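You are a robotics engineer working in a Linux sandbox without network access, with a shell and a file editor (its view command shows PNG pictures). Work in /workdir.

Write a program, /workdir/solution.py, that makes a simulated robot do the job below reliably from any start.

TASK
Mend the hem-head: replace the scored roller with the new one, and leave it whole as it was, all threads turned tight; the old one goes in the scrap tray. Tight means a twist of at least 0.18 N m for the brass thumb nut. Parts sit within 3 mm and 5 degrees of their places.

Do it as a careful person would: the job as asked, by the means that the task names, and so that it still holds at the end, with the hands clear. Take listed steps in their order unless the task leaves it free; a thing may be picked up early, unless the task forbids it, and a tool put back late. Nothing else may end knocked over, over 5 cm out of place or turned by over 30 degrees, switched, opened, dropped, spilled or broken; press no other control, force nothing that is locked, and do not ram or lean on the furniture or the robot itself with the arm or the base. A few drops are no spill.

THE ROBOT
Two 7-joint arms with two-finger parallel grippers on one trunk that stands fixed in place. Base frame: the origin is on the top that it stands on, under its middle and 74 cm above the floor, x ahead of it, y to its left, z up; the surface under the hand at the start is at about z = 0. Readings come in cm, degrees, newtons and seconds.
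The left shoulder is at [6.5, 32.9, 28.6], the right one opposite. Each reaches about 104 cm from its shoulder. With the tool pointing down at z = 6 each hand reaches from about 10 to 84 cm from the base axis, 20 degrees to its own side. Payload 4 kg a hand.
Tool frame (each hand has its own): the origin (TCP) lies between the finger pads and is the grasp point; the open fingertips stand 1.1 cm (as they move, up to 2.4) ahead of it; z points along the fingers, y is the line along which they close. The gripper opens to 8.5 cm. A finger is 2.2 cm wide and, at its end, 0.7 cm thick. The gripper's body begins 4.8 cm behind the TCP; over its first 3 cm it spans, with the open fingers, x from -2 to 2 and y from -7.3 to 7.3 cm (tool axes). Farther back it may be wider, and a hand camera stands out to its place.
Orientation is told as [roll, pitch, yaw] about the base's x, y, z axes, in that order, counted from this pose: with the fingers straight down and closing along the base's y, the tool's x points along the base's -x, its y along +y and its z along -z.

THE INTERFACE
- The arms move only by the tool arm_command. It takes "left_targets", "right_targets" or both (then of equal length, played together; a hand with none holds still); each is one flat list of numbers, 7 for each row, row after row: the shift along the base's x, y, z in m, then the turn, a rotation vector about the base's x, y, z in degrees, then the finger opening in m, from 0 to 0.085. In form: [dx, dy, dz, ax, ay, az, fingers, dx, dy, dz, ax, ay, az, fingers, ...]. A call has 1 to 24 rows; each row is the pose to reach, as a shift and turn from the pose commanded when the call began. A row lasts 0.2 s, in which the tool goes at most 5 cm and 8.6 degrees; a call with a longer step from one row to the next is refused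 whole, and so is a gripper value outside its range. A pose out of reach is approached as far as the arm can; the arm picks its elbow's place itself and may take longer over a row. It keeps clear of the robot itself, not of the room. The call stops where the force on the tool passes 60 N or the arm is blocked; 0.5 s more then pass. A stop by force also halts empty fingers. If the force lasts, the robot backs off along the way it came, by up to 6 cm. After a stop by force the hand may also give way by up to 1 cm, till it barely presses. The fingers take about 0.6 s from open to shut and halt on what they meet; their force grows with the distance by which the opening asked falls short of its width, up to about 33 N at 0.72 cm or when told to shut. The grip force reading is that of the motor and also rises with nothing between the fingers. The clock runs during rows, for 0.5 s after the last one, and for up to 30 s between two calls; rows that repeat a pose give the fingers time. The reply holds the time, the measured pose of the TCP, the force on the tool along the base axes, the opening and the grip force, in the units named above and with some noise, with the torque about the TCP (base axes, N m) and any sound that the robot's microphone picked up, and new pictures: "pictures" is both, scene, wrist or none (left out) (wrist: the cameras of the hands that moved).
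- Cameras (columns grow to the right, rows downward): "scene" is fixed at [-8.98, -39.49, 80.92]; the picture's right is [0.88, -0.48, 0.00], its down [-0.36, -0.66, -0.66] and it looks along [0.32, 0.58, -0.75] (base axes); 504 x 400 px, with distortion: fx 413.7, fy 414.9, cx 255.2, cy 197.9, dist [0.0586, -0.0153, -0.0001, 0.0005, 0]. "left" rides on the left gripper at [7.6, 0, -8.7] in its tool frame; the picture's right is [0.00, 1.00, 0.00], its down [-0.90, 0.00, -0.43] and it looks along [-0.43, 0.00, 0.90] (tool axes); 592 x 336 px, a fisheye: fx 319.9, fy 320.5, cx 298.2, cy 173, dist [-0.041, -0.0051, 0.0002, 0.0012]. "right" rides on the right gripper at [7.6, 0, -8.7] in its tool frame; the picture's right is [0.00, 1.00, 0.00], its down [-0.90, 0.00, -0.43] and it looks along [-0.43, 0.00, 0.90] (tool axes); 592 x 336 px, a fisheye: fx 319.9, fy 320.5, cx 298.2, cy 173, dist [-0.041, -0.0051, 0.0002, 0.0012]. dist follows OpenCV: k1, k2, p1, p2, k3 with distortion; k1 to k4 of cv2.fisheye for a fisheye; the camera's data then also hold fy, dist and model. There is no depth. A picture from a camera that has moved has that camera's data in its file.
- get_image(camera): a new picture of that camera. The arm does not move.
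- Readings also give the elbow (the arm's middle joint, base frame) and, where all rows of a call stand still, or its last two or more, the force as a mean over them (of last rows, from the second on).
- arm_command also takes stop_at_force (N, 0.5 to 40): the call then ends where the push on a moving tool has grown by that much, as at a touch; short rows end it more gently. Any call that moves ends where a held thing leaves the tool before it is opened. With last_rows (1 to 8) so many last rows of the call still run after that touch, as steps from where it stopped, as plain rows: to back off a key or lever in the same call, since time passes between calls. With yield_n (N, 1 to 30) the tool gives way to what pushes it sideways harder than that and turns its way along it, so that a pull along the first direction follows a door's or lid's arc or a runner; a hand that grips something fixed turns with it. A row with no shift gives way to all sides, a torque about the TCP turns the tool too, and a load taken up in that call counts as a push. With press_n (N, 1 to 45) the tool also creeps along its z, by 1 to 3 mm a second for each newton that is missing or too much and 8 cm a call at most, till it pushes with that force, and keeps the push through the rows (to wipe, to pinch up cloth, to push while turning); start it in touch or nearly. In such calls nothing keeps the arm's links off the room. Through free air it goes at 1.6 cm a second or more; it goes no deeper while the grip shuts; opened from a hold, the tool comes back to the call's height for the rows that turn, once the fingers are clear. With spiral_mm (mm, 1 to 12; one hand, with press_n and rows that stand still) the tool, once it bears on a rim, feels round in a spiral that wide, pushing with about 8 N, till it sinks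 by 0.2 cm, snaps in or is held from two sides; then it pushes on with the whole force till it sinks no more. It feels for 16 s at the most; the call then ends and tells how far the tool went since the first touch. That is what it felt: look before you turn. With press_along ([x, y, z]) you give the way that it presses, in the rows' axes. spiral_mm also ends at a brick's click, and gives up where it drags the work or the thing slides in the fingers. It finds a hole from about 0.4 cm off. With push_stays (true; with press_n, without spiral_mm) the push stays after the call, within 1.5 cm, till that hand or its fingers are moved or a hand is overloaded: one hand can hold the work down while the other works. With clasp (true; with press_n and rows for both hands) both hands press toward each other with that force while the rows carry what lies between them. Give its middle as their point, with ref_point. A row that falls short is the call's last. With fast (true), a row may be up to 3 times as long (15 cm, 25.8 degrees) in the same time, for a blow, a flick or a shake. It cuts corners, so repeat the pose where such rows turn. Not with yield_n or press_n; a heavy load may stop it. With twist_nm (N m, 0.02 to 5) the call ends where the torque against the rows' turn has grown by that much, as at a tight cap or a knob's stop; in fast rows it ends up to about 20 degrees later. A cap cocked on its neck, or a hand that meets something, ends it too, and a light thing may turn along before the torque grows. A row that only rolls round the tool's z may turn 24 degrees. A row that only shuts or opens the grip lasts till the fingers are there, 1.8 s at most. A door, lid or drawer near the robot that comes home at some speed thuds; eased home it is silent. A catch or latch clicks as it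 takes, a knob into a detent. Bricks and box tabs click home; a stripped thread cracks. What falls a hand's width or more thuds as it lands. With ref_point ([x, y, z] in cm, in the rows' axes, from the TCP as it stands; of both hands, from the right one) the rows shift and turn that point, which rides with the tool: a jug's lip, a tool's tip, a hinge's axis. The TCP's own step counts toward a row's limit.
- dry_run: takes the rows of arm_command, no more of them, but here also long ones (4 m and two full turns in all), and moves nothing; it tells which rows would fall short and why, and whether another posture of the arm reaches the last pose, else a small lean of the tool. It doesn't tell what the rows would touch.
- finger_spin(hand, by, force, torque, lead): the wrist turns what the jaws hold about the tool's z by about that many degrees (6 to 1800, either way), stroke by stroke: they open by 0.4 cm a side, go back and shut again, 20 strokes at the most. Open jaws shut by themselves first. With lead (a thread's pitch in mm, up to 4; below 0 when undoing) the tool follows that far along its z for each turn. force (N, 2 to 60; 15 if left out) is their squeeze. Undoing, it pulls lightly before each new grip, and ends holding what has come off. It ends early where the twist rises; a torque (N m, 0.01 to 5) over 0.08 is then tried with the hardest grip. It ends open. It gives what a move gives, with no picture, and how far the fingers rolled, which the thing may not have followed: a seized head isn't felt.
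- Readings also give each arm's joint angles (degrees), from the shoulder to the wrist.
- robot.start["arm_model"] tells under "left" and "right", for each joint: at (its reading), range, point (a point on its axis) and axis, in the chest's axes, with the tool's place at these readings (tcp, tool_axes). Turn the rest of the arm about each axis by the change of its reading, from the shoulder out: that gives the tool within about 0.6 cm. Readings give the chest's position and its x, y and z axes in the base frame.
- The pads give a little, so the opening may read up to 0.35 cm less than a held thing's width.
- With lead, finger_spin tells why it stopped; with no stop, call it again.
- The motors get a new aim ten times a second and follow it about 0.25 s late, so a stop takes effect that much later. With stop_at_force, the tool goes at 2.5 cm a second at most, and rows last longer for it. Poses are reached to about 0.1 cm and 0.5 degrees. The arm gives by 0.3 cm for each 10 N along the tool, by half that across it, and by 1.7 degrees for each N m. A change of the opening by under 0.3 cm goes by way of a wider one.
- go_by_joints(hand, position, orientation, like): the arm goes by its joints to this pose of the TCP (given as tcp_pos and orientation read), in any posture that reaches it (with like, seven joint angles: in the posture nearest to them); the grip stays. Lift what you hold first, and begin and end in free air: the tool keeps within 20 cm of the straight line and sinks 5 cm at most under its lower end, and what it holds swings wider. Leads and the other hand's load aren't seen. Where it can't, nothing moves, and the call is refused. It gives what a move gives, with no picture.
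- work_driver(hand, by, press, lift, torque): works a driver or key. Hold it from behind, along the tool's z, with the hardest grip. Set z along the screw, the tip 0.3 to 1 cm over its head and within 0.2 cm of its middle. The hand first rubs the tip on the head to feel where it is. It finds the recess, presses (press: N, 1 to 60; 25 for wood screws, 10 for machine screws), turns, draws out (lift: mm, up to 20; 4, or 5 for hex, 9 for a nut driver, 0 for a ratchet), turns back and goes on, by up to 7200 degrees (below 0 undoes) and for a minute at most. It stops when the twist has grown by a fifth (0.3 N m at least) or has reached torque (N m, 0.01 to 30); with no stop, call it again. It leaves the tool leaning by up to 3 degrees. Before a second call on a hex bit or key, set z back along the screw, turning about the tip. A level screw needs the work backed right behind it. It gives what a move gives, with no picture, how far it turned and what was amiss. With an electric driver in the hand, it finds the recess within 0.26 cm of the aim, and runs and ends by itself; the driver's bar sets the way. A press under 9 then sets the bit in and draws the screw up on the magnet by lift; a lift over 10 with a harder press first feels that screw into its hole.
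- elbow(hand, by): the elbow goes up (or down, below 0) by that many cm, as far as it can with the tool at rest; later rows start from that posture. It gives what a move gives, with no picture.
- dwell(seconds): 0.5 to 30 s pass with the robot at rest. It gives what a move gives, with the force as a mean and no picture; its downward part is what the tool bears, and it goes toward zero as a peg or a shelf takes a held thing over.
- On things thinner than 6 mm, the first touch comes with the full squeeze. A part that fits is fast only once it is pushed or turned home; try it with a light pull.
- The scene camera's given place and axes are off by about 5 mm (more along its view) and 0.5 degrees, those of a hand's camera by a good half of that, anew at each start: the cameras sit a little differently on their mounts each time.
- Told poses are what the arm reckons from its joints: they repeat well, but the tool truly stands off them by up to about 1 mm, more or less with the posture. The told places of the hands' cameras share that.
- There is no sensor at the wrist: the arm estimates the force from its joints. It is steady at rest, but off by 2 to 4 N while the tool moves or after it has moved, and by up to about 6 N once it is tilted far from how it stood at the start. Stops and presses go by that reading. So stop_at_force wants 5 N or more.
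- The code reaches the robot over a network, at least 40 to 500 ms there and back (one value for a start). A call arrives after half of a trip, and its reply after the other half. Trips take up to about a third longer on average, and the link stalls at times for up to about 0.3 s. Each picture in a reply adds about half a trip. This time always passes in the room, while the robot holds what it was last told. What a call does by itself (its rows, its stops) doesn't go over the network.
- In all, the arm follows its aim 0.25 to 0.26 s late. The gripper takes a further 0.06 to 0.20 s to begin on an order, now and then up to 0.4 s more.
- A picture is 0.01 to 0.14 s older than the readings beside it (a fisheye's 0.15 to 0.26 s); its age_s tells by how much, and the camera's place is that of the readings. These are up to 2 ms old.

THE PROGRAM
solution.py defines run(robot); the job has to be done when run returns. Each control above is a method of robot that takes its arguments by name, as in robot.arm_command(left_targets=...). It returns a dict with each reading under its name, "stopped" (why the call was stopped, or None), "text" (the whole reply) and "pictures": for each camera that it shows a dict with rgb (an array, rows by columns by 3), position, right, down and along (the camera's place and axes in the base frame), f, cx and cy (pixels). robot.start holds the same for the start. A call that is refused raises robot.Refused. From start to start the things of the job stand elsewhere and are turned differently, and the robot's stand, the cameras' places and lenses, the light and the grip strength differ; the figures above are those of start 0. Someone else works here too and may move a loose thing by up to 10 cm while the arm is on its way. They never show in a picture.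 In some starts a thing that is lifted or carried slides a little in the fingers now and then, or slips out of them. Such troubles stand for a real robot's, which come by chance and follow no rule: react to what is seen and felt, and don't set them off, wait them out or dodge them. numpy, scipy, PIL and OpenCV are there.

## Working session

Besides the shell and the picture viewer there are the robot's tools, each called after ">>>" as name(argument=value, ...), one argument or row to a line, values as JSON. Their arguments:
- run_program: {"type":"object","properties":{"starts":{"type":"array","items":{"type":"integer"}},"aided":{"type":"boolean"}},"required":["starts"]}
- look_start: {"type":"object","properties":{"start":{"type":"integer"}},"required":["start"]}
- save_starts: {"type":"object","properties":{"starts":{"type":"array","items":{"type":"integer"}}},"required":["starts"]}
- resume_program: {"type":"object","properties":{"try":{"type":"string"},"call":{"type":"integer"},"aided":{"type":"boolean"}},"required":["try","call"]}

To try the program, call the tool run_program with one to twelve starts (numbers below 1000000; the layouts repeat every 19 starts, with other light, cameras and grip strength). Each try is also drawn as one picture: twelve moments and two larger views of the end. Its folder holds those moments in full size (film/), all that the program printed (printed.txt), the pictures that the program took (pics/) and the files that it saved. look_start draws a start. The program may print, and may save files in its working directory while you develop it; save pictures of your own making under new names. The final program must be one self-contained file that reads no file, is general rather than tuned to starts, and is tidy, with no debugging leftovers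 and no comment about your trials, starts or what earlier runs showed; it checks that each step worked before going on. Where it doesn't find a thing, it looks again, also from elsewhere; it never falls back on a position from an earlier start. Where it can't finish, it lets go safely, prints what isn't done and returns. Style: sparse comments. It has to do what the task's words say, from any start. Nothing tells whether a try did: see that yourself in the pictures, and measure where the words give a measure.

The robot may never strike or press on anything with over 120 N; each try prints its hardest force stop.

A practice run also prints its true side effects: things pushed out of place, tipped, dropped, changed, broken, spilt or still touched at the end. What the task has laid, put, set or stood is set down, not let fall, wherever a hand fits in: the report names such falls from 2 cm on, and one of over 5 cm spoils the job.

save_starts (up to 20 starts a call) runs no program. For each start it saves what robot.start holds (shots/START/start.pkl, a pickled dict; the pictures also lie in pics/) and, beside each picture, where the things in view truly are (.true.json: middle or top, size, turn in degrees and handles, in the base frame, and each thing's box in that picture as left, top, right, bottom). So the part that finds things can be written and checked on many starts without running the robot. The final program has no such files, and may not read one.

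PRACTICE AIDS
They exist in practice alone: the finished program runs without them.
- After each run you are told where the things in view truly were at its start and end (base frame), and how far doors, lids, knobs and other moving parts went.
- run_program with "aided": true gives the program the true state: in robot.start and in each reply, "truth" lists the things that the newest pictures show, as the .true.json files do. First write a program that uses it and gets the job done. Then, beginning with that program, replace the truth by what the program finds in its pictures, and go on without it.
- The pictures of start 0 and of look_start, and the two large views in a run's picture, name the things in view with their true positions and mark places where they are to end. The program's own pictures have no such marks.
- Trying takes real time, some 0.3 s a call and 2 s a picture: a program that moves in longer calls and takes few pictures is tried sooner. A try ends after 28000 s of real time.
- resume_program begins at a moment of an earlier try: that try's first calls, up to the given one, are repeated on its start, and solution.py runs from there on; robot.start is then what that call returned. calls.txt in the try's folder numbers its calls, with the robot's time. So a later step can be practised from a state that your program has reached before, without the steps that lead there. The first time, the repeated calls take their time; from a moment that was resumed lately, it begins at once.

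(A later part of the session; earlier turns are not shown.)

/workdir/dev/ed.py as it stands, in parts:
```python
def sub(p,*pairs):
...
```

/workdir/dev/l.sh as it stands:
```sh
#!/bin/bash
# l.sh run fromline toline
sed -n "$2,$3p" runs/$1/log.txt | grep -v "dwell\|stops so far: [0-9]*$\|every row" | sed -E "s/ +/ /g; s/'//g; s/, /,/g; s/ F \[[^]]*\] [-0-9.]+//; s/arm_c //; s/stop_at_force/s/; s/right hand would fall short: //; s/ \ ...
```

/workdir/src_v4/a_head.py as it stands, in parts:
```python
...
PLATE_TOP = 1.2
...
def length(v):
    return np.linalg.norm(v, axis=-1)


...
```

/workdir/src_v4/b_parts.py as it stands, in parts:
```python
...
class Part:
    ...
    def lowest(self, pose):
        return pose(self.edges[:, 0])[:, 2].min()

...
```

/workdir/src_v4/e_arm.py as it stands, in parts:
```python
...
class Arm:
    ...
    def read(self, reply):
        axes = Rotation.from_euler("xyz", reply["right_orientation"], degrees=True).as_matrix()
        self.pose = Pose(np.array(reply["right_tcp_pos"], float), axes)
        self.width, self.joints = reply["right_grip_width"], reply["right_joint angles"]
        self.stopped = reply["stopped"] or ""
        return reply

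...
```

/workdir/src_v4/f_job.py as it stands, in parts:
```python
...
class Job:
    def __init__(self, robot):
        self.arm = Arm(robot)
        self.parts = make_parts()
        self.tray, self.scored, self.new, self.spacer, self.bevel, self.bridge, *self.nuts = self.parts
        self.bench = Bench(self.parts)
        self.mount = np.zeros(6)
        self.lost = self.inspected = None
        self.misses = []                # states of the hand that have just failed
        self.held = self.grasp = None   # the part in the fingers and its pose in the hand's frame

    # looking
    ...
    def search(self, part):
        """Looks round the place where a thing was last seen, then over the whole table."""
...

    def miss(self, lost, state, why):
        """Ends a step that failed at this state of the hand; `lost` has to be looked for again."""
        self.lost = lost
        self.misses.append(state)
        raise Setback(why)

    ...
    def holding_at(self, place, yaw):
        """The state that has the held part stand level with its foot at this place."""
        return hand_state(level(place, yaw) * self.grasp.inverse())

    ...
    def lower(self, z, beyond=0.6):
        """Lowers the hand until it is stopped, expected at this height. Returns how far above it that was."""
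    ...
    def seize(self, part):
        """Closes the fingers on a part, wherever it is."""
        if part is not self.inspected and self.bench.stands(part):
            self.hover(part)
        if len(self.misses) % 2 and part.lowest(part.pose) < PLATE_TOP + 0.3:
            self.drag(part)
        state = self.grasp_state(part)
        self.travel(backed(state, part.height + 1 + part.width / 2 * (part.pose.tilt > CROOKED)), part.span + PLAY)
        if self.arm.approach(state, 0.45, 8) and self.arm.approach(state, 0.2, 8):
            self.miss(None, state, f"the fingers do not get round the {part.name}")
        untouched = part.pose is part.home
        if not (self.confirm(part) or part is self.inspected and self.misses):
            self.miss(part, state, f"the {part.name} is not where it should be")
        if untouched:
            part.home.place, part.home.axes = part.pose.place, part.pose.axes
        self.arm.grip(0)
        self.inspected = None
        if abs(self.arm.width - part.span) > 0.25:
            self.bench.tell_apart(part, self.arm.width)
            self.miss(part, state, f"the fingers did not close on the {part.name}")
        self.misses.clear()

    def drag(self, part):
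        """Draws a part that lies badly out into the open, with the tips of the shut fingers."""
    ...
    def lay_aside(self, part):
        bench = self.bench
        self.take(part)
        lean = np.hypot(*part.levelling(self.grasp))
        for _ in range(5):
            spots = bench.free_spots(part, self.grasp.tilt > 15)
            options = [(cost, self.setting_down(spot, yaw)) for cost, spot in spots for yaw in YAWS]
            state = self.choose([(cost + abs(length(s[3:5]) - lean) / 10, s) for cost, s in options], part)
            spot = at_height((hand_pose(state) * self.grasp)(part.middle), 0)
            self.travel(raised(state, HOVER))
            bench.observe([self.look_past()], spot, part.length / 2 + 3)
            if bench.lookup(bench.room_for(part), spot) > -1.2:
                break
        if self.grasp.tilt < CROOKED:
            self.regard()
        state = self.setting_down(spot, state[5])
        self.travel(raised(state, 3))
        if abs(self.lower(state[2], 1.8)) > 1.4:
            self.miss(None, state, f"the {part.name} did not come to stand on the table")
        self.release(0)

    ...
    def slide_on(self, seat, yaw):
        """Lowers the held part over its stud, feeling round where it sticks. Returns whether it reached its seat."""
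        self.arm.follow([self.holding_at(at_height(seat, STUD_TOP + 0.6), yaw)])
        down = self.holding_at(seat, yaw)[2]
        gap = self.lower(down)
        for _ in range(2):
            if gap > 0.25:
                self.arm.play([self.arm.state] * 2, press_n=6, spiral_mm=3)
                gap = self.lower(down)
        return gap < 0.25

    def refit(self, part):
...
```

>>> run_program(
  starts=[112,113,114,115,116,117,118,119,120,121,122,123],
)

```text
start 112: the program ran to its end; ended at 909 s after 501 calls; force stops 0; side effects: none; picture: runs/040_start112/film.png
truly, at the start (base frame, cm): new roller middle [17.3, 2.4, 1.0], turned 139.0 degrees; bevelled pre-hem roller middle [19.0, 16.0, 9.0], turned -90.0 degrees; blue bearing bridge middle [19.0, 19.6, 10.6], turned -90.0 degrees; brass thumb nut middle [19.0, 16.0, 12.1], turned -90.0 degrees; brass thumb nut middle [19.0, 23.2, 12.1], turned -90.0 degrees; scored roller middle [19.0, 16.0, 5.9], turned -90.0 degrees; scrap tray top [11.0, -16.0, 0.4], turned -90.0 degrees; leaflet middle [46.5, 3.3, 13.3], turned -89.0 degrees; scrap tray middle [11.0, -16.0, 1.4], turned -90.0 degrees
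truly, at the end (base frame, cm): new roller middle [19.0, 16.0, 5.9], turned 139.0 degrees; bevelled pre-hem roller middle [19.0, 16.0, 9.0], turned -95.0 degrees; blue bearing bridge middle [19.0, 19.7, 10.6], turned -90.0 degrees; brass thumb nut middle [19.0, 16.0, 12.1], turned -146.0 degrees; brass thumb nut middle [19.0, 23.2, 12.1], turned -58.0 degrees; scored roller middle [10.9, -15.8, 1.4], turned -80.0 degrees; scrap tray top [11.0, -16.0, 0.4], turned -90.0 degrees; leaflet middle [46.5, 3.3, 13.3], turned -89.0 degrees; scrap tray middle [11.0, -16.0, 1.4], turned -90.0 degrees
calls 501 t 909.0 cpu 36

start 113: the program ran to its end; ended at 1022 s after 549 calls; force stops 0; side effects: none; picture: runs/040_start113/film.png
truly, at the start (base frame, cm): new roller middle [14.6, 1.5, 1.0], turned -163.0 degrees; bevelled pre-hem roller middle [19.0, 16.0, 9.0], turned -90.0 degrees; blue bearing bridge middle [19.0, 19.6, 10.6], turned -90.0 degrees; brass thumb nut middle [19.0, 16.0, 12.1], turned -90.0 degrees; brass thumb nut middle [19.0, 23.2, 12.1], turned -90.0 degrees; scored roller middle [19.0, 16.0, 5.9], turned -90.0 degrees; scrap tray top [11.0, -16.0, 0.4], turned -90.0 degrees; leaflet middle [42.4, 10.3, 13.3], turned -104.0 degrees
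truly, at the end (base frame, cm): new roller middle [19.0, 16.0, 5.9], turned -118.0 degrees; bevelled pre-hem roller middle [19.0, 16.0, 9.0], turned -80.0 degrees; blue bearing bridge middle [19.0, 19.7, 10.6], turned -90.0 degrees; brass thumb nut middle [19.0, 16.0, 12.1], turned -133.0 degrees; brass thumb nut middle [19.0, 23.2, 12.1], turned -75.0 degrees; scored roller middle [11.0, -15.8, 1.4], turned -80.0 degrees; scrap tray top [11.0, -16.0, 0.4], turned -90.0 degrees; leaflet middle [42.4, 10.3, 13.3], turned -104.0 degrees; scrap tray middle [11.0, -16.0, 1.4], turned -90.0 degrees
Trying again: the spacer is not where it should be.
calls 549 t 1022.4 cpu 31

start 114: the program ran to its end; ended at 844 s after 472 calls; force stops 0; side effects: none; picture: runs/040_start114/film.png
truly, at the start (base frame, cm): new roller middle [30.9, 7.9, 1.0], turned -179.0 degrees; bronze spacer middle [19.0, 6.0, 7.5], turned -90.0 degrees; bevelled pre-hem roller middle [19.0, 6.0, 9.0], turned -90.0 degrees; blue bearing bridge middle [19.0, 9.6, 10.6], turned -90.0 degrees; brass thumb nut middle [19.0, 6.0, 12.1], turned -90.0 degrees; brass thumb nut middle [19.0, 13.2, 12.1], turned -90.0 degrees; scored roller middle [19.0, 6.0, 5.9], turned -90.0 degrees; scrap tray top [13.3, -12.7, 0.4], turned -91.0 degrees; leaflet middle [49.3, 12.5, 13.3], turned -92.0 degrees; scrap tray middle [13.3, -12.7, 1.4], turned -91.0 degrees
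truly, at the end (base frame, cm): new roller middle [19.0, 6.0, 5.9], turned 166.0 degrees; bronze spacer middle [19.0, 6.0, 7.5], turned -79.0 degrees; bevelled pre-hem roller middle [19.0, 6.0, 9.0], turned -80.0 degrees; blue bearing bridge middle [19.0, 9.6, 10.6], turned -90.0 degrees; brass thumb nut middle [19.0, 6.0, 12.1], turned -136.0 degrees; brass thumb nut middle [19.0, 13.2, 12.1], turned -131.0 degrees; scored roller middle [13.2, -12.8, 1.4], turned -156.0 degrees; scrap tray top [13.3, -12.7, 0.4], turned -91.0 degrees; scrap tray middle [13.3, -12.7, 1.4], turned -91.0 degrees; leaflet middle [49.3, 12.5, 13.3], turned -92.0 degrees
calls 472 t 843.6 cpu 16

start 115: the program ran to its end; ended at 952 s after 471 calls; force stops 0; side effects: none; picture: runs/040_start115/film.png
truly, at the start (base frame, cm): new roller middle [32.5, 15.6, 1.0], turned 160.0 degrees; bevelled pre-hem roller middle [19.0, 16.0, 9.0], turned -90.0 degrees; blue bearing bridge middle [19.0, 19.6, 10.6], turned -90.0 degrees; brass thumb nut middle [19.0, 16.0, 12.1], turned -90.0 degrees; brass thumb nut middle [19.0, 23.2, 12.1], turned -90.0 degrees; scored roller middle [19.0, 16.0, 5.9], turned -90.0 degrees; scrap tray top [11.0, -16.0, 0.4], turned -90.0 degrees; leaflet middle [52.2, 19.9, 13.3], turned -90.0 degrees; scrap tray middle [11.0, -16.0, 1.4], turned -90.0 degrees
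truly, at the end (base frame, cm): new roller middle [19.0, 16.0, 5.9], turned 145.0 degrees; bevelled pre-hem roller middle [19.0, 16.0, 9.0], turned -80.0 degrees; blue bearing bridge middle [19.0, 19.5, 10.6], turned -91.0 degrees; brass thumb nut middle [19.0, 16.0, 12.1], turned -138.0 degrees; brass thumb nut middle [19.0, 23.2, 12.1], turned -136.0 degrees; scored roller middle [11.1, -16.2, 1.4], turned -95.0 degrees; scrap tray top [11.0, -16.0, 0.4], turned -90.0 degrees; scrap tray middle [11.0, -16.0, 1.4], turned -90.0 degrees; leaflet middle [52.2, 19.9, 13.3], turned -90.0 degrees
calls 471 t 952.3 cpu 16

start 116: the program ran to its end; ended at 870 s after 472 calls; force stops 0; side effects: none; picture: runs/040_start116/film.png
truly, at the start (base frame, cm): new roller middle [24.1, -3.2, 1.0], turned -86.0 degrees; bevelled pre-hem roller middle [19.0, 16.0, 9.0], turned -90.0 degrees; blue bearing bridge middle [19.0, 19.6, 10.6], turned -90.0 degrees; brass thumb nut middle [19.0, 16.0, 12.1], turned -90.0 degrees; brass thumb nut middle [19.0, 23.2, 12.1], turned -90.0 degrees; scored roller middle [19.0, 16.0, 5.9], turned -90.0 degrees; scrap tray top [11.0, -16.0, 0.4], turned -90.0 degrees; leaflet middle [41.6, 25.1, 13.3], turned -104.0 degrees
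truly, at the end (base frame, cm): new roller middle [19.0, 16.0, 5.9], turned -147.0 degrees; bevelled pre-hem roller middle [19.0, 16.0, 9.0], turned -80.0 degrees; blue bearing bridge middle [19.0, 19.6, 10.6], turned -90.0 degrees; brass thumb nut middle [19.0, 16.0, 12.1], turned -127.0 degrees; brass thumb nut middle [19.0, 23.2, 12.1], turned -155.0 degrees; scored roller middle [11.2, -16.0, 1.4], turned -95.0 degrees; scrap tray top [11.0, -16.0, 0.4], turned -90.0 degrees; scrap tray middle [11.0, -16.0, 1.4], turned -90.0 degrees; leaflet middle [41.6, 25.1, 13.3], turned -104.0 degrees
calls 472 t 870.3 cpu 16

start 117: the program ran to its end; ended at 913 s after 475 calls; force stops 0; side effects: none; picture: runs/040_start117/film.png
truly, at the start (base frame, cm): new roller middle [29.6, -2.9, 1.0], turned -148.0 degrees; bevelled pre-hem roller middle [19.0, 16.0, 9.0], turned -90.0 degrees; blue bearing bridge middle [19.0, 19.6, 10.6], turned -90.0 degrees; brass thumb nut middle [19.0, 16.0, 12.1], turned -90.0 degrees; brass thumb nut middle [19.0, 23.2, 12.1], turned -90.0 degrees; scored roller middle [19.0, 16.0, 5.9], turned -90.0 degrees; scrap tray top [11.0, -16.0, 0.4], turned -90.0 degrees; leaflet middle [51.6, 9.9, 13.3], turned -91.0 degrees
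truly, at the end (base frame, cm): new roller middle [19.0, 16.0, 5.9], turned -149.0 degrees; bevelled pre-hem roller middle [19.0, 16.0, 9.0], turned -80.0 degrees; blue bearing bridge middle [19.0, 19.6, 10.6], turned -90.0 degrees; brass thumb nut middle [19.0, 16.0, 12.1], turned -135.0 degrees; brass thumb nut middle [19.0, 23.2, 12.1], turned -135.0 degrees; scored roller middle [11.0, -16.0, 1.4], turned -156.0 degrees; scrap tray top [11.0, -16.0, 0.4], turned -90.0 degrees; leaflet middle [51.6, 9.9, 13.3], turned -91.0 degrees; scrap tray middle [11.0, -16.0, 1.4], turned -90.0 degrees
calls 475 t 912.9 cpu 16

start 118: the program ran to its end; ended at 958 s after 470 calls; force stops 0; side effects: none; picture: runs/040_start118/film.png
truly, at the start (base frame, cm): new roller middle [5.8, 14.2, 1.0], turned 132.0 degrees; bevelled pre-hem roller middle [19.0, 26.0, 9.0], turned -90.0 degrees; blue bearing bridge middle [19.0, 29.6, 10.6], turned -90.0 degrees; brass thumb nut middle [19.0, 26.0, 12.1], turned -90.0 degrees; brass thumb nut middle [19.0, 33.2, 12.1], turned -90.0 degrees; scored roller middle [19.0, 26.0, 5.9], turned -90.0 degrees; scrap tray top [17.0, -0.3, 0.4], turned 58.0 degrees; leaflet middle [44.1, 31.3, 13.3], turned -85.0 degrees; scrap tray middle [17.0, -0.3, 1.4], turned 58.0 degrees
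truly, at the end (base frame, cm): new roller middle [19.0, 26.0, 5.9], turned 132.0 degrees; bevelled pre-hem roller middle [19.0, 26.0, 9.0], turned -95.0 degrees; blue bearing bridge middle [18.9, 29.6, 10.6], turned -90.0 degrees; brass thumb nut middle [19.0, 26.0, 12.1], turned -135.0 degrees; brass thumb nut middle [19.0, 33.2, 12.1], turned -133.0 degrees; scored roller middle [17.0, -0.2, 1.4], turned -5.0 degrees; scrap tray top [17.0, -0.3, 0.4], turned 58.0 degrees; scrap tray middle [17.0, -0.3, 1.4], turned 58.0 degrees
calls 470 t 958.0 cpu 15

start 119: the program ran to its end; ended at 1099 s after 494 calls; force stops 0; side effects: none; picture: runs/040_start119/film.png
truly, at the start (base frame, cm): new roller middle [10.7, -1.6, 1.0], turned -69.0 degrees; bevelled pre-hem roller middle [19.0, 16.0, 9.0], turned -90.0 degrees; blue bearing bridge middle [19.0, 19.6, 10.6], turned -90.0 degrees; brass thumb nut middle [19.0, 16.0, 12.1], turned -90.0 degrees; brass thumb nut middle [19.0, 23.2, 12.1], turned -90.0 degrees; scored roller middle [19.0, 16.0, 5.9], turned -90.0 degrees; scrap tray top [11.0, -16.0, 0.4], turned -90.0 degrees; leaflet middle [50.6, 11.0, 13.3], turned -87.0 degrees
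truly, at the end (base frame, cm): new roller middle [19.0, 16.0, 5.9], turned -56.0 degrees; bevelled pre-hem roller middle [19.0, 16.0, 9.0], turned -99.0 degrees; blue bearing bridge middle [19.0, 19.7, 10.6], turned -90.0 degrees; brass thumb nut middle [19.0, 16.0, 12.1], turned -134.0 degrees; brass thumb nut middle [19.0, 23.2, 12.1], turned -138.0 degrees; scored roller middle [11.1, -15.9, 1.4], turned -80.0 degrees; scrap tray top [11.0, -16.0, 0.4], turned -90.0 degrees; leaflet middle [50.6, 11.0, 13.3], turned -87.0 degrees; scrap tray middle [11.0, -16.0, 1.4], turned -90.0 degrees
calls 494 t 1098.4 cpu 18

start 120: the program ran to its end; ended at 1169 s after 543 calls; force stops 0; side effects: none; picture: runs/040_start120/film.png
truly, at the start (base frame, cm): new roller middle [28.2, 1.8, 1.0], turned -43.0 degrees; bevelled pre-hem roller middle [19.0, 16.0, 9.0], turned -90.0 degrees; blue bearing bridge middle [19.0, 19.6, 10.6], turned -90.0 degrees; brass thumb nut middle [19.0, 16.0, 12.1], turned -90.0 degrees; brass thumb nut middle [19.0, 23.2, 12.1], turned -90.0 degrees; scored roller middle [19.0, 16.0, 5.9], turned -90.0 degrees; scrap tray top [11.0, -16.0, 0.4], turned -90.0 degrees; leaflet middle [44.3, 6.4, 13.3], turned -87.0 degrees; scrap tray middle [11.0, -16.0, 1.4], turned -90.0 degrees
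truly, at the end (base frame, cm): new roller middle [19.0, 16.0, 5.9], turned -47.0 degrees; bevelled pre-hem roller middle [19.0, 16.0, 9.0], turned -95.0 degrees; blue bearing bridge middle [19.0, 19.6, 10.6], turned -90.0 degrees; brass thumb nut middle [19.0, 16.0, 12.1], turned -134.0 degrees; brass thumb nut middle [19.0, 23.2, 12.1], turned -135.0 degrees; scored roller middle [10.9, -16.0, 1.4], turned -80.0 degrees; scrap tray top [11.0, -16.0, 0.4], turned -90.0 degrees; leaflet middle [44.3, 6.4, 13.3], turned -87.0 degrees; scrap tray middle [11.0, -16.0, 1.4], turned -90.0 degrees
Trying again: stopped in row 1 (right hand): the held thing left the tool; the commanded pose is now the measured one.
calls 543 t 1169.2 cpu 40

start 121: the program ran to its end; ended at 1020 s after 473 calls; force stops 0; side effects: none; picture: runs/040_start121/film.png
truly, at the start (base frame, cm): new roller middle [26.1, -3.0, 1.0], turned -168.0 degrees; bevelled pre-hem roller middle [19.0, 16.0, 9.0], turned -90.0 degrees; blue bearing bridge middle [19.0, 19.6, 10.6], turned -90.0 degrees; brass thumb nut middle [19.0, 16.0, 12.1], turned -90.0 degrees; brass thumb nut middle [19.0, 23.2, 12.1], turned -90.0 degrees; scored roller middle [19.0, 16.0, 5.9], turned -90.0 degrees; scrap tray top [11.0, -16.0, 0.4], turned -90.0 degrees; leaflet middle [45.7, 15.0, 13.3], turned -94.0 degrees
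truly, at the end (base frame, cm): new roller middle [19.0, 16.0, 5.9], turned 177.0 degrees; bevelled pre-hem roller middle [19.0, 16.0, 9.0], turned -99.0 degrees; blue bearing bridge middle [19.0, 19.7, 10.6], turned -90.0 degrees; brass thumb nut middle [19.0, 16.0, 12.1], turned -119.0 degrees; brass thumb nut middle [19.0, 23.2, 12.1], turned -135.0 degrees; scored roller middle [10.9, -16.1, 1.4], turned -156.0 degrees; scrap tray top [11.0, -16.0, 0.4], turned -90.0 degrees; leaflet middle [45.7, 15.0, 13.3], turned -94.0 degrees; scrap tray middle [11.0, -16.0, 1.4], turned -90.0 degrees
calls 473 t 1020.2 cpu 17

start 122: the program ran to its end; ended at 997 s after 583 calls; force stops 0; side effects: none; picture: runs/040_start122/film.png
truly, at the start (base frame, cm): new roller middle [26.5, 2.3, 1.0], turned 51.0 degrees; bevelled pre-hem roller middle [19.0, 16.0, 9.0], turned -90.0 degrees; blue bearing bridge middle [19.0, 19.6, 10.6], turned -90.0 degrees; brass thumb nut middle [19.0, 16.0, 12.1], turned -90.0 degrees; brass thumb nut middle [19.0, 23.2, 12.1], turned -90.0 degrees; scored roller middle [19.0, 16.0, 5.9], turned -90.0 degrees; scrap tray top [11.0, -16.0, 0.4], turned -90.0 degrees; leaflet middle [45.9, 17.8, 13.3], turned -100.0 degrees
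truly, at the end (base frame, cm): new roller middle [19.0, 16.0, 5.9], turned 36.0 degrees; bevelled pre-hem roller middle [19.0, 16.0, 9.0], turned -102.0 degrees; blue bearing bridge middle [19.0, 19.6, 10.6], turned -90.0 degrees; brass thumb nut middle [19.0, 16.0, 12.1], turned -120.0 degrees; brass thumb nut middle [19.0, 23.2, 12.1], turned -133.0 degrees; scored roller middle [10.9, -16.2, 1.4], turned -156.0 degrees; scrap tray top [11.0, -16.0, 0.4], turned -90.0 degrees; scrap tray middle [11.0, -16.0, 1.4], turned -90.0 degrees; leaflet middle [45.9, 17.8, 13.3], turned -100.0 degrees
Trying again: the part left the fingers.
Trying again: the new roller is not where it should be.
calls 583 t 996.9 cpu 47

start 123: the program ran to its end; ended at 1125 s after 577 calls; force stops 0; side effects: none; picture: runs/040_start123/film.png
truly, at the start (base frame, cm): new roller middle [19.1, 1.3, 1.0], turned 78.0 degrees; bevelled pre-hem roller middle [19.0, 16.0, 9.0], turned -90.0 degrees; blue bearing bridge middle [19.0, 19.6, 10.6], turned -90.0 degrees; brass thumb nut middle [19.0, 16.0, 12.1], turned -90.0 degrees; brass thumb nut middle [19.0, 23.2, 12.1], turned -90.0 degrees; scored roller middle [19.0, 16.0, 5.9], turned -90.0 degrees; scrap tray top [11.0, -16.0, 0.4], turned -90.0 degrees; leaflet middle [42.3, 25.7, 13.3], turned -96.0 degrees
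truly, at the end (base frame, cm): new roller middle [19.0, 16.0, 5.9], turned 179.0 degrees; bevelled pre-hem roller middle [19.0, 16.0, 9.0], turned -83.0 degrees; blue bearing bridge middle [19.0, 19.6, 10.6], turned -90.0 degrees; brass thumb nut middle [19.0, 16.0, 12.1], turned -132.0 degrees; brass thumb nut middle [19.0, 23.2, 12.1], turned -135.0 degrees; scored roller middle [10.8, -15.9, 1.4], turned -156.0 degrees; scrap tray top [11.0, -16.0, 0.4], turned -90.0 degrees; scrap tray middle [11.0, -16.0, 1.4], turned -90.0 degrees; leaflet middle [42.3, 25.7, 13.3], turned -96.0 degrees
Trying again: the part left the fingers.
Trying again: the new roller did not go onto its seat.
calls 577 t 1124.6 cpu 37
```

```bash
cd /workdir && for s in 112 113; do echo == $s; n=$(grep -n "== fasten post" runs/040_start$s/log.txt | tail -1 | cut -d: -f1); m=$(grep -n "== review" runs/040_start$s/log.txt | tail -1 | cut -d: -f1); sed -n "$n,${m}p" runs/040_start$s/log.txt | grep -v "dwell\|stops so far: [0-9]*$\|every row" | sed -E "s/ +/ /g; s/'//g; s/, /,/g; s/ j \[.*\]//" | cut -c1-170 | (head -12; echo ...; tail -12); done
```

```text
== 112
== fasten post nut call 440 t 752.0
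 . 441 arm_c 753.4 [19.03,23.25,17.45] [-0.1,0.0,-150.2] F [2.1,-0.9,-0.3] 0.01 w 4.48 0.0 
 . 442 arm_c {stop_at_force: 8} 755.3 [19.07,23.27,14.6] [-0.1,-0.1,-150.1] F [1.1,0.3,1.7] -0.01 w 4.48 0.1 
 confirm 444 0.74 [19. 23.25 11.92] [ 0. 0. -150.] 
 . 445 arm_c 757.7 [19.08,23.25,14.66] [0.0,0.0,-150.1] F [2.1,-2.2,1.3] -0.08 w 2.96 33.2 
 . 446 arm_c 759.6 [19.01,23.28,14.64] [0.0,0.3,-94.8] F [0.4,-0.2,-0.2] 0.02 w 3.88 0.0 
 . 447 arm_c {press_n: 4,twist_nm: 0.3} 764.2 [19.08,23.19,14.61] [-0.1,0.1,155.1] F [1.2,-1.7,4.1] 0.0 w 3.0 33.1 
 . 448 arm_c {stop_at_force: 6} 765.6 [19.08,23.19,14.62] [-0.1,0.2,155.1] F [3.0,-0.5,-3.4] -0.02 w 3.0 33.0 
 . 449 arm_c 766.5 [19.08,23.19,14.61] [-0.1,0.2,155.1] F [2.8,-2.7,2.8] -0.02 w 3.0 32.5 
 . 450 arm_c 769.8 [18.98,23.28,14.33] [0.2,0.2,-94.8] F [1.5,0.3,1.3] -0.1 w 3.88 0.1 
 . 451 arm_c {twist_nm: 0.25} 772.5 [19.06,23.21,14.32] [-0.1,0.0,154.5] F [2.6,-3.1,0.8] 0.01 w 2.93 32.5 
 . 452 arm_c 775.0 [19.06,23.25,14.28] [-0.1,0.2,-94.8] F [1.0,-0.2,-1.4] 0.0 w 3.91 0.0 
...
== 113
== fasten post nut call 485 t 855.6
 . 486 arm_c 857.1 [18.99,23.18,17.38] [-0.1,0.2,-150.0] F [0.6,1.8,-0.4] -0.17 w 4.44 0.0 
 . 487 arm_c {stop_at_force: 8} 859.1 [19.0,23.14,14.62] [-0.1,0.2,-150.0] F [-0.6,0.6,1.1] 0.0 w 4.44 0.0 
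 confirm 489 0.78 [18.99 23.15 11.92] [ 0. 0. -150.] 
 . 490 arm_c 862.0 [19.02,23.16,14.67] [-0.1,-0.3,-150.1] F [-1.4,1.5,-0.8] 0.08 w 2.93 35.9 
 . 491 arm_c 863.9 [19.0,23.14,14.58] [0.2,-0.2,-94.8] F [-0.3,0.5,0.3] 0.03 w 3.92 0.0 
 . 492 arm_c {press_n: 4,twist_nm: 0.3} 868.4 [18.97,23.19,14.62] [0.1,0.0,154.8] F [-0.4,-1.3,4.7] 0.04 w 2.87 36.4 
 . 493 arm_c {stop_at_force: 6} 869.8 [18.97,23.19,14.62] [0.1,0.0,154.8] F [-0.3,1.2,-2.0] 0.0 w 2.87 35.7 
 . 494 arm_c 870.6 [18.97,23.19,14.62] [0.1,0.0,154.8] F [-0.5,-1.1,4.3] -0.02 w 2.87 35.4 
 . 495 arm_c 873.9 [19.02,23.11,14.27] [0.0,0.0,-95.0] F [-0.8,0.5,-0.2] 0.07 w 3.92 0.1 
 . 496 arm_c {twist_nm: 0.25} 876.6 [18.99,23.17,14.25] [-0.1,-0.2,154.8] F [1.2,0.9,-0.5] 0.11 w 2.96 35.7 
 . 497 arm_c 879.2 [19.04,23.16,14.24] [0.0,0.0,-95.4] F [-1.0,0.2,-0.3] -0.08 w 3.97 0.0 
...
```

```bash
cd /workdir && for s in 112 113 119 120 122 123; do echo "#### $s"; grep -n "== recover\|== search\|== drag\|fallen\|left the tool" runs/040_start$s/log.txt | cut -c1-160; done
```

```text
#### 112
429:== search post nut call 395 t 681.4
441:  fallen 409 post nut 0.79 [29.47  9.34  0.9 ] T 0 
452:  fallen 422 post nut 0.75 [29.45  9.34  0.9 ] T 0 
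#### 113
285:== recover call 270 t 483.6
288:== search spacer call 272 t 484.8
299:  fallen 285 spacer 0.8 [ 40.02 -35.08   0.6 ] T 0 
310:  fallen 298 spacer 0.81 [ 40.03 -35.11   0.6 ] T 0 
312:== drag spacer call 298 t 517.7
320:== search spacer call 304 t 533.6
331:  fallen 317 spacer 0.83 [ 41.97 -38.35   0.6 ] T 0 
342:  fallen 330 spacer 0.81 [ 41.95 -38.36   0.6 ] T 0 
#### 119
#### 120
249:== search new roller call 239 t 493.4
261:  fallen 253 new roller 0.6 [30.46 -2.52  1.  ] T 0 
272:  fallen 266 new roller 0.61 [30.46 -2.51  1.  ] T 0 
289:    ! 280 stopped in row 1 (right hand): the held thing left the tool; the commanded pose is now the measured one
291:== recover call 281 t 570.1
294:== search new roller call 283 t 571.4
305:  fallen 296 new roller 0.63 [ 32.77 -32.54   1.  ] T 0 
315:  fallen 308 new roller 0.59 [ 32.75 -32.54   1.  ] T 0 
#### 122
194:    ! 192 stopped in row 3 (right hand): the held thing left the tool; the commanded pose is now the measured one
195:== recover call 192 t 348.1
198:== search bevelled roller call 194 t 349.1
210:  fallen 208 bevelled roller 0.8 [ 37.63 -17.02   0.9 ] T 0 
221:  fallen 221 bevelled roller 0.75 [ 37.59 -16.99   0.9 ] T 0 
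302:== recover call 290 t 475.1
305:== search new roller call 292 t 476.3
317:  fallen 306 new roller 0.61 [26.46  2.25  1.  ] T 0 
327:  fallen 318 new roller 0.6 [26.44  2.23  1.  ] T 0 
329:== drag new roller call 318 t 507.4
338:== search new roller call 325 t 520.4
349:  fallen 338 new roller 0.67 [24.22 -0.02  1.  ] T 0 
360:  fallen 351 new roller 0.59 [24.2  0.   1. ] T 0 
#### 123
258:    ! 247 heard: thud | stopped in row 8 (right hand): the held thing left the tool; the commanded pose is now the measured one
259:== recover call 247 t 465.5
262:== search new roller call 249 t 466.6
273:  fallen 262 new roller 0.6 [19.02  8.84  1.75] T 19 
283:  fallen 274 new roller 0.59 [19.07  8.88  1.82] T 20 
325:== recover call 306 t 578.8
382:== search bevelled roller call 352 t 639.7
396:  fallen 368 bevelled roller 0.86 [ 25.41 -21.7    0.9 ] T 0 
409:  fallen 383 bevelled roller 0.75 [ 25.4  -21.71   0.9 ] T 0 
```

```bash
cd /workdir && for s in 112 113; do echo == $s; m=$(grep -n "== review" runs/040_start$s/log.txt | tail -1 | cut -d: -f1); sed -n "$((m-16)),${m}p" runs/040_start$s/log.txt | grep -v "dwell\|stops so far: [0-9]*$\|every row" | sed -E "s/ +/ /g; s/'//g; s/, /,/g; s/ j \[.*\]//" | cut -c1-260; done
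```

```text
== 112
 . 482 arm_c 854.1 [19.05,23.3,13.72] [0.2,0.2,-94.9] F [1.9,-0.7,-0.7] 0.0 w 3.91 0.0 
 . 483 arm_c {twist_nm: 0.25} 857.0 [19.1,23.18,13.68] [-0.2,-0.1,154.8] F [0.8,-2.8,1.2] -0.04 w 2.96 32.8 
 . 484 arm_c 859.5 [19.04,23.32,13.67] [0.0,0.1,-94.9] F [1.2,-0.1,-0.4] 0.01 w 3.95 0.1 
 . 485 arm_c {twist_nm: 0.25} 862.2 [19.06,23.19,13.67] [0.0,0.1,154.8] F [2.2,-3.4,-0.6] -0.01 w 2.96 32.8 
 . 486 arm_c 864.9 [19.06,23.27,13.67] [0.1,0.0,-95.0] F [0.1,-0.9,0.5] -0.07 w 3.88 0.1 
 . 487 arm_c {twist_nm: 0.25} 867.5 [19.04,23.22,13.65] [0.0,-0.4,169.2] F [0.0,0.0,1.3] -0.38 w 2.93 32.3 STOP
 ! 487 stopped in row 8 (right hand): the torque grew by the amount asked; the commanded pose is now the measured one
 . 488 arm_c 869.1 [19.09,23.21,13.59] [0.0,-0.4,-149.3] F [2.2,0.7,1.6] 0.04 w 4.52 0.2 
 . 489 finge {by: 40,lead: 1.25,force: 30,torque: 0.25} 882.2 [19.13,23.24,13.61] [-0.1,-0.3,-162.0] F [1.8,-0.4,1.1] -0.05 w 4.52 0.0 STOP
 ! 489 fingers rolled: 12.0 | strokes: 2 | stopped: the twist at the wrist rose to the torque asked for
 . 490 arm_c 883.4 [19.02,23.28,13.97] [-0.1,-0.3,-149.9] F [1.9,-0.4,-0.2] -0.09 w 4.52 0.0 
 . 491 finge {by: 40,lead: 1.25,force: 30,torque: 0.36} 896.0 [19.06,23.23,13.93] [0.1,-0.1,-166.4] F [1.5,-0.4,0.2] -0.04 w 4.52 0.0 STOP
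 ! 491 fingers rolled: 11.0 | strokes: 2 | stopped: the twist at the wrist rose to the torque asked for
 tight 493 True [19.06 23.29 11.19] [ 0. -0. 89.9] 
 . 494 arm_c 898.1 [19.05,23.26,16.7] [0.0,-0.1,-166.4] F [1.4,-1.7,-0.1] 0.01 w 4.52 0.1 
== review scored roller call 494 t 898.1
== 113
 . 529 arm_c 965.1 [19.09,23.18,13.59] [0.0,0.1,-94.9] F [-0.1,0.7,0.4] 0.01 w 3.97 0.1 
 . 530 arm_c {twist_nm: 0.25} 967.7 [18.97,23.17,13.54] [-0.1,-0.3,154.7] F [1.0,-0.3,0.7] 0.1 w 2.87 36.2 
 . 531 arm_c 970.3 [19.05,23.2,13.59] [-0.2,-0.2,-94.9] F [0.7,1.0,-0.6] 0.05 w 3.89 0.0 
 . 532 arm_c {twist_nm: 0.25} 973.5 [18.89,23.21,13.53] [0.2,-0.2,155.1] F [-2.0,1.3,0.9] -0.06 w 2.87 35.6 
 . 533 arm_c 976.2 [19.02,23.12,13.56] [0.2,0.0,-95.1] F [0.0,1.2,-0.3] -0.06 w 3.89 0.0 
 . 534 arm_c {twist_nm: 0.25} 977.6 [19.0,23.14,13.53] [0.1,-0.2,-99.5] F [-0.3,1.3,1.7] -0.04 w 2.93 35.9 STOP
 ! 534 stopped in row 3 (right hand): the torque grew by the amount asked; the commanded pose is now the measured one
 . 535 arm_c 979.7 [18.97,23.13,13.6] [0.1,-0.1,-150.4] F [0.1,0.8,1.0] -0.11 w 4.52 0.0 
 . 536 finge {by: 40,lead: 1.25,force: 30,torque: 0.25} 992.9 [18.98,23.15,13.55] [0.1,-0.3,-168.5] F [-1.2,1.4,-0.6] 0.0 w 4.47 0.1 STOP
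 ! 536 fingers rolled: 12.0 | strokes: 2 | stopped: the twist at the wrist rose to the torque asked for
 . 537 arm_c 994.1 [19.02,23.19,14.0] [-0.1,-0.1,-149.8] F [0.6,0.5,-0.9] 0.04 w 4.47 0.1 
 . 538 finge {by: 40,lead: 1.25,force: 30,torque: 0.36} 1007.5 [19.05,23.15,13.86] [-0.1,-0.2,178.7] F [-0.5,1.1,0.3] -0.16 w 4.41 0.1 STOP
 ! 538 fingers rolled: 22.0 | strokes: 2 | stopped: the twist at the wrist rose to the torque asked for
 tight 540 True [19.03 23.15 11.24] [ 0. -0. 89.9] 
 . 541 arm_c 1009.7 [18.98,23.16,16.63] [-0.1,-0.2,178.7] F [0.3,1.2,-0.8] -0.07 w 4.41 0.0 
== review scored roller call 541 t 1009.7
```

```bash
cd /workdir && dev/l.sh 040_start113 272 288; echo; dev/l.sh 040_start122 290 304; echo; dev/l.sh 040_start123 284 327
```

```text
== refit spacer call 260 t 470.7
 . choose [ 44.99 -36.52 2.59 0. 0. -150. ] (array([2.92]),array([7.]))
 . 262 476.3 [43.62,-33.95,19.0] [0.0,-0.1,-150.0] w 5.6 0.1 j [5,17,9,110,-3,53,35] 
 . 263 477.6 [45.0,-36.59,8.57] [0.0,-0.1,-150.0] w 5.63 0.0 j [1,30,9,115,-7,36,42] 
 find 265 spacer 0.86 [ 45.02 -36.49 0. ] [ 0. 0. -154.9] 
 . choose [ 45.02 -36.49 2.59 0. 0. -150. ] (array([2.92]),array([7.]))
 . 267 480.6 [44.97,-36.49,4.78] [0.1,-0.2,-149.9] w 4.12 0.0 j [0,35,7,116,-8,29,43] 
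 . 268 {s: 8} 482.4 [45.02,-36.5,2.53] [0.0,-0.1,-150.0] w 4.12 0.1 j [-1,38,6,117,-9,26,44] 
 confirm 270 0.05 [ 45.02 -36.49 0. ] [ 0. 0. -154.9] 
== recover call 270 t 483.6
 . 271 484.8 [45.05,-36.5,2.57] [0.1,-0.1,-149.9] w 5.6 0.1 j [-1,38,6,117,-9,26,44] 
== search spacer call 272 t 484.8

 choose [ 26.41 2.22 2.88 0. 0. -45. ] (array([0.5]),array([2.]))
 . 281 465.0 [25.05,0.72,8.61] [-0.8,-0.9,-60.3] w 8.53 0.1 j [32,37,-42,113,36,44,24] 
 . 282 466.2 [26.37,2.27,8.88] [0.1,-0.3,-45.1] w 8.53 0.1 j [30,40,-46,110,40,47,38] 
 . 283 elbow {by: 20} 468.3 [26.41,2.23,8.87] [0.2,-0.3,-45.2] w 8.53 0.1 j [54,31,-8,112,7,38,68] 
 find 285 new roller 0.49 [26.48 2.19 0. ] [0. 0. 0.] 
 choose [26.48 2.19 2.88 0. 0. 0. ] (array([2.]),array([3.]))
 . 287 472.1 [26.52,2.15,5.9] [0.0,-0.1,-0.2] w 7.12 0.0 j [47,36,-18,112,19,34,102] 
 . 288 {s: 8} 474.1 [26.49,2.17,2.85] [0.0,-0.1,-0.2] w 7.12 0.0 j [48,40,-16,114,21,30,100] 
 confirm 290 0.45 [26.48 2.19 0. ] [0. 0. 0.] 
== recover call 290 t 475.1
 . 291 476.3 [26.5,2.17,2.86] [0.0,-0.1,-0.2] w 8.53 0.0 j [48,40,-16,114,21,30,100] 

== refit new roller call 274 t 500.8
 choose [ 19.14 8.58 3.1 19.42 4.77 -256.22] (array([1.]),array([7.]))
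 . 276 508.6 [19.5,7.4,9.41] [-11.8,-5.8,167.2] w 7.13 0.1 j [66,28,1,119,-21,24,-61] 
 . 277 512.7 [19.63,6.64,8.57] [0.2,-19.7,103.5] w 7.13 0.1 j [63,28,2,126,-51,18,-90] 
 . 278 {s: 8} 516.0 [19.21,8.54,3.06] [-0.3,-19.8,103.7] w 7.13 0.2 j [54,38,-13,125,-64,5,-76] 
 confirm 280 0.51 [18.98 9.4 0.88] [ -24.6 -1.6 -179.6] 
 . 281 519.3 [19.14,8.56,3.2] [-0.5,-19.8,103.7] w 5.57 42.4 j [54,38,-13,125,-64,5,-76] 
 . 282 523.5 [18.75,15.99,16.37] [-0.1,4.6,-150.2] w 5.48 39.6 j [80,32,4,91,2,54,-48] 
 regard 284 0.74 [-0.27 -0.04 -2.3 ] [-0.4 -0.1 0. ] 
 . 285 525.8 [18.69,15.96,15.29] [0.4,0.3,-150.2] w 5.48 39.7 j [77,35,2,88,-1,58,-45] 
 . 286 {s: 6} 530.3 [18.67,15.92,7.63] [0.5,0.3,-150.2] w 5.48 39.5 j [77,41,2,92,-1,47,-45] 
 . 287 {s: 6} 532.0 [18.69,15.9,7.45] [0.4,0.4,-150.2] w 5.48 39.4 j [77,41,2,92,-1,46,-45] STOP
 . 288 {s: 6} 533.5 [18.69,15.89,7.45] [0.4,0.3,-150.2] w 5.48 39.8 j [77,41,2,92,-1,46,-45] STOP
 lower gap 0.25
 . 289 {press_n: 6,spiral_mm: 3} 539.0 [18.7,15.88,7.45] [0.2,0.3,-150.3] w 5.48 39.1 j [76,41,2,92,-1,46,-45] STOP
 ! 289 the right tool went since the first touch: [0.0,-0.04,0.0] | stopped in row 2 (right hand): it sank and bears again,or is held from two sides; 
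 . 290 {s: 6} 540.5 [18.7,15.88,7.45] [0.2,0.3,-150.3] w 5.48 39.8 j [76,41,2,92,-1,46,-45] STOP
 lower gap 0.25
 . 291 {press_n: 6,spiral_mm: 3} 557.8 [18.71,15.9,7.46] [-0.5,0.1,-151.9] w 5.48 38.7 j [76,41,1,93,-2,46,-46] 
 ! 291 the right tool went since the first touch: [0.01,0.01,0.0]
 . 292 {s: 6} 559.0 [18.7,15.87,7.46] [-0.4,0.0,-151.4] w 5.48 39.0 j [76,41,1,93,-1,46,-46] STOP
 lower gap 0.26
 . 293 {s: 10} 563.3 [18.74,15.83,15.19] [-0.5,0.1,-151.4] w 5.48 38.7 j [76,34,1,88,-1,57,-46] 
== lay_aside new roller call 293 t 563.3
 . choose [ 31.77 -17.15 2.31 0.05 -0.1 -155. ] (array([2.92]),array([12.01]))
 . 295 567.2 [31.78,-17.27,8.4] [-0.5,0.0,-156.3] w 5.48 39.1 j [32,22,1,131,-2,27,-5] 
 regard 299 0.66 [-0.27 -0.05 -2.37] [-0.4 0.3 0. ] 
 . 300 571.5 [31.73,-17.24,5.36] [-0.4,-0.2,-155.7] w 5.48 39.1 j [31,28,1,132,-2,20,-4] 
 . 301 {s: 6} 573.6 [31.71,-17.27,2.88] [-0.4,-0.3,-155.7] w 5.48 39.0 j [31,32,0,133,-3,15,-4] 
 . 302 {s: 6} 575.5 [31.79,-17.24,2.52] [-0.4,-0.2,-155.7] w 5.48 38.7 j [31,33,0,133,-3,14,-4] STOP
 lower gap 0.13
 . 303 576.6 [31.8,-17.23,2.53] [-0.4,-0.2,-155.7] w 7.05 0.0 j [31,33,0,133,-3,14,-4] 
 . 304 577.6 [31.77,-17.2,5.49] [-0.4,-0.2,-155.8] w 7.05 0.0 j [31,27,1,132,-2,20,-4] 
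 confirm 306 0.66 [ 31.96 -17.12 0. ] [ 0. 0. -155.7] 
== recover call 306 t 578.8
 . 307 580.2 [31.77,-17.19,5.47] [-0.4,-0.2,-155.7] w 8.53 0.0 j [31,28,1,132,-2,20,-4] 
```

```bash
cd /workdir && python3 - <<'P'
import re,glob
for d in sorted(glob.glob('runs/040_*')):
    L=open(d+'/log.txt').read().split('== fasten')[1:]
    out=[]
    for seg in L:
        seg=seg.split('\n==')[0]
        tot=0; last=None
        for l in seg.split('\n'):
            m=re.search(r"arm_c (\{.*?\})? *[\d.]+ \[.*?\] \[.*?, .*?, (.*?)\]",l)
            if m:
                y=float(m[2]); 
                if m[1] and 'twist' in m[1]: tot+=(last-y)%360
                last=y
        rolled=re.findall(r'fingers rolled: ([\d.]+).*?(torque asked|$)',seg,re.M)
        tq=re.findall(r"'torque': ([\d.]+)",seg)
        z=re.findall(r'tight \d+ (\w+) \[\s*\S+\s+\S+\s+([\d.]+)',seg)
        out.append(f"{tot:.0f} {[(t,r[0],bool(r[1])) for t,r in zip(tq,rolled)]} {z}".replace("'",""))
    print(d[-3:],' | '.join(out))
P
```

```text
112 2193 [(0.25, 1.0, True), (0.36, 10.0, True)] [(True, 11.19)] | 2195 [(0.25, 12.0, True), (0.36, 11.0, True)] [(True, 11.19)]
113 2185 [(0.25, 2.0, True), (0.36, 21.0, True)] [(True, 11.22)] | 2208 [(0.25, 12.0, True), (0.36, 22.0, True)] [(True, 11.24)]
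114 2186 [(0.25, 1.0, True), (0.36, 2.0, True)] [(True, 11.19)] | 2187 [(0.25, 2.0, True), (0.36, 21.0, True)] [(True, 11.22)]
115 2186 [(0.25, 2.0, True), (0.36, 20.0, True)] [(True, 11.25)] | 2179 [(0.25, 1.0, True), (0.36, 1.0, True)] [(True, 11.18)]
116 2195 [(0.25, 21.0, True), (0.36, 40.0, False), (0.3, 21.0, True)] [(True, 11.26)] | 2171 [(0.25, 11.0, True), (0.36, 17.0, True)] [(True, 11.24)]
117 2182 [(0.25, 11.0, True), (0.36, 40.0, False), (0.3, 2.0, True)] [(True, 11.18)] | 2187 [(0.25, 11.0, True), (0.36, 22.0, True)] [(True, 11.22)]
118 2188 [(0.25, 1.0, True), (0.36, 1.0, True)] [(True, 11.21)] | 2189 [(0.25, 2.0, True), (0.36, 2.0, True)] [(True, 11.21)]
119 2186 [(0.25, 17.0, True), (0.36, 1.0, True)] [(True, 11.24)] | 2204 [(0.25, 1.0, True), (0.36, 2.0, True)] [(True, 11.2)]
120 2184 [(0.25, 0.0, True), (0.36, 40.0, False), (0.3, 1.0, True)] [(True, 11.22)] | 2183 [(0.25, 1.0, True), (0.36, 1.0, True)] [(True, 11.21)]
121 2196 [(0.25, 2.0, True), (0.36, 1.0, True)] [(True, 11.23)] | 2188 [(0.25, 15.0, True), (0.36, 21.0, True)] [(True, 11.22)]
122 2191 [(0.25, 2.0, True), (0.36, 1.0, True)] [(True, 11.23)] | 2183 [(0.25, 11.0, True), (0.36, 22.0, True)] [(True, 11.24)]
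123 2188 [(0.25, 12.0, True), (0.36, 21.0, True)] [(True, 11.26)] | 2187 [(0.25, 21.0, True), (0.36, 21.0, True)] [(True, 11.26)]
```

```bash
cd /workdir && python3 - <<'P'
exec(open('dev/ed.py').read())
sub('f_job.py',
("""        self.misses = []                # states of the hand that have just failed
""","""        self.misses = []                # states of the hand that have just failed
        self.snag = None                # the pose of a part on which the fingers have just failed
"""),
("""    def miss(self, lost, state, why):
        \"\"\"Ends a step that failed at this state of the hand; `lost` has to be looked for again.\"\"\"
        self.lost = lost
""","""    def miss(self, state, why, lost=None, snag=None):
        \"\"\"Ends a step that failed at this state of the hand; `lost` has to be looked for again.\"\"\"
        self.lost, self.snag = lost, snag
"""),
("""        if len(self.misses) % 2 and part.lowest(part.pose) < PLATE_TOP + 0.3:
            self.drag(part)
""","""        snag, self.snag = self.snag, None
        if snag and length(snag.place - part.pose.place) < 3 and part.lowest(part.pose) < PLATE_TOP + 0.3:
            self.drag(part)
"""),
("""self.miss(None, state, f"the fingers do not get round the {part.name}")""","""self.miss(state, f"the fingers do not get round the {part.name}", snag=part.pose)"""),
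("""self.miss(part, state, f"the {part.name} is not where it should be")""","""self.miss(state, f"the {part.name} is not where it should be", lost=part)"""),
("""self.miss(part, state, f"the fingers did not close on the {part.name}")""","""self.miss(state, f"the fingers did not close on the {part.name}", lost=part, snag=part.pose)"""),
("""self.miss(None, state, f"the {part.name} did not come to stand on the table")""","""self.miss(state, f"the {part.name} did not come to stand on the table")"""),
("""        down = self.holding_at(seat, yaw)[2]
        gap = self.lower(down)
        for _ in range(2):
            if gap > 0.25:
""","""        down, allowed = self.holding_at(seat, yaw)[2], 0.25 if self.held.threaded else 0.35
        gap = self.lower(down)
        for _ in range(2):
            if gap > allowed:
"""),
("        return gap < 0.25\n","        return gap <= allowed\n"),
)
P
dev/build.sh dev/drop.py; awk 'length>120{print FILENAME": "FNR}' src/[a-y]_*.py; python3 -m pyflakes --version 2>/dev/null
```

```text
1499 solution.py
```

View /workdir/runs/040_start123/film.png

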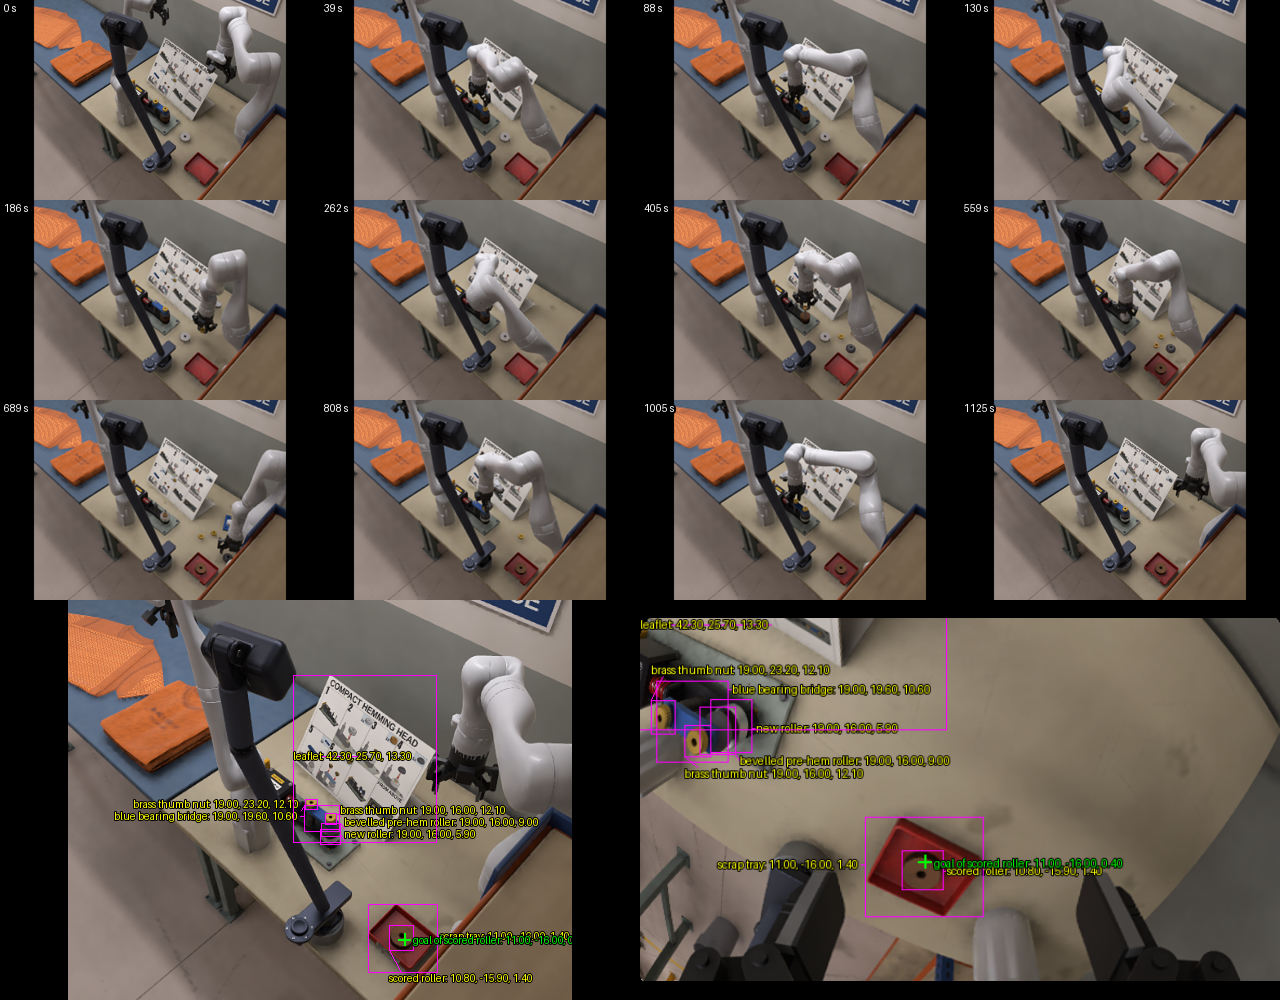

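```bash
cd /workdir && cat dev/leaf.py | head -30; ls pics | head -20; ls runs/040_start123/film | head -20; python3 -c "
from PIL import Image
import glob
f=sorted(glob.glob('/workdir/runs/040_start123/film/*'))
for x in f[-3:]: print(x, Image.open(x).size)"
```

```text
import sys,glob,pickle,numpy as np
for r in [r for a in sys.argv[1:] for r in sorted(glob.glob(a))]:
    last={}
    for e in pickle.load(open(r+'/events.pkl','rb')):
        if e[0]!='look':continue
        for t in e[2]:
            if t['name'] in('leaflet','scrap tray') and 'centre' in t:
                c=np.array(t['centre']);l=last.get(t['name'])
                if l and np.abs(c-l[1]).max()>.25:print(r,t['name'],l[0],'->',e[1],l[1],c)
                last[t['name']]=(e[1],c)
00_0s.png
01_39s.png
02_88s.png
03_130s.png
04_186s.png
05_262s.png
06_405s.png
07_559s.png
08_689s.png
09_808s.png
10_1005s.png
11_1125s.png
/workdir/runs/040_start123/film/09_808s.png (640, 400)
/workdir/runs/040_start123/film/10_1005s.png (640, 400)
/workdir/runs/040_start123/film/11_1125s.png (640, 400)
```

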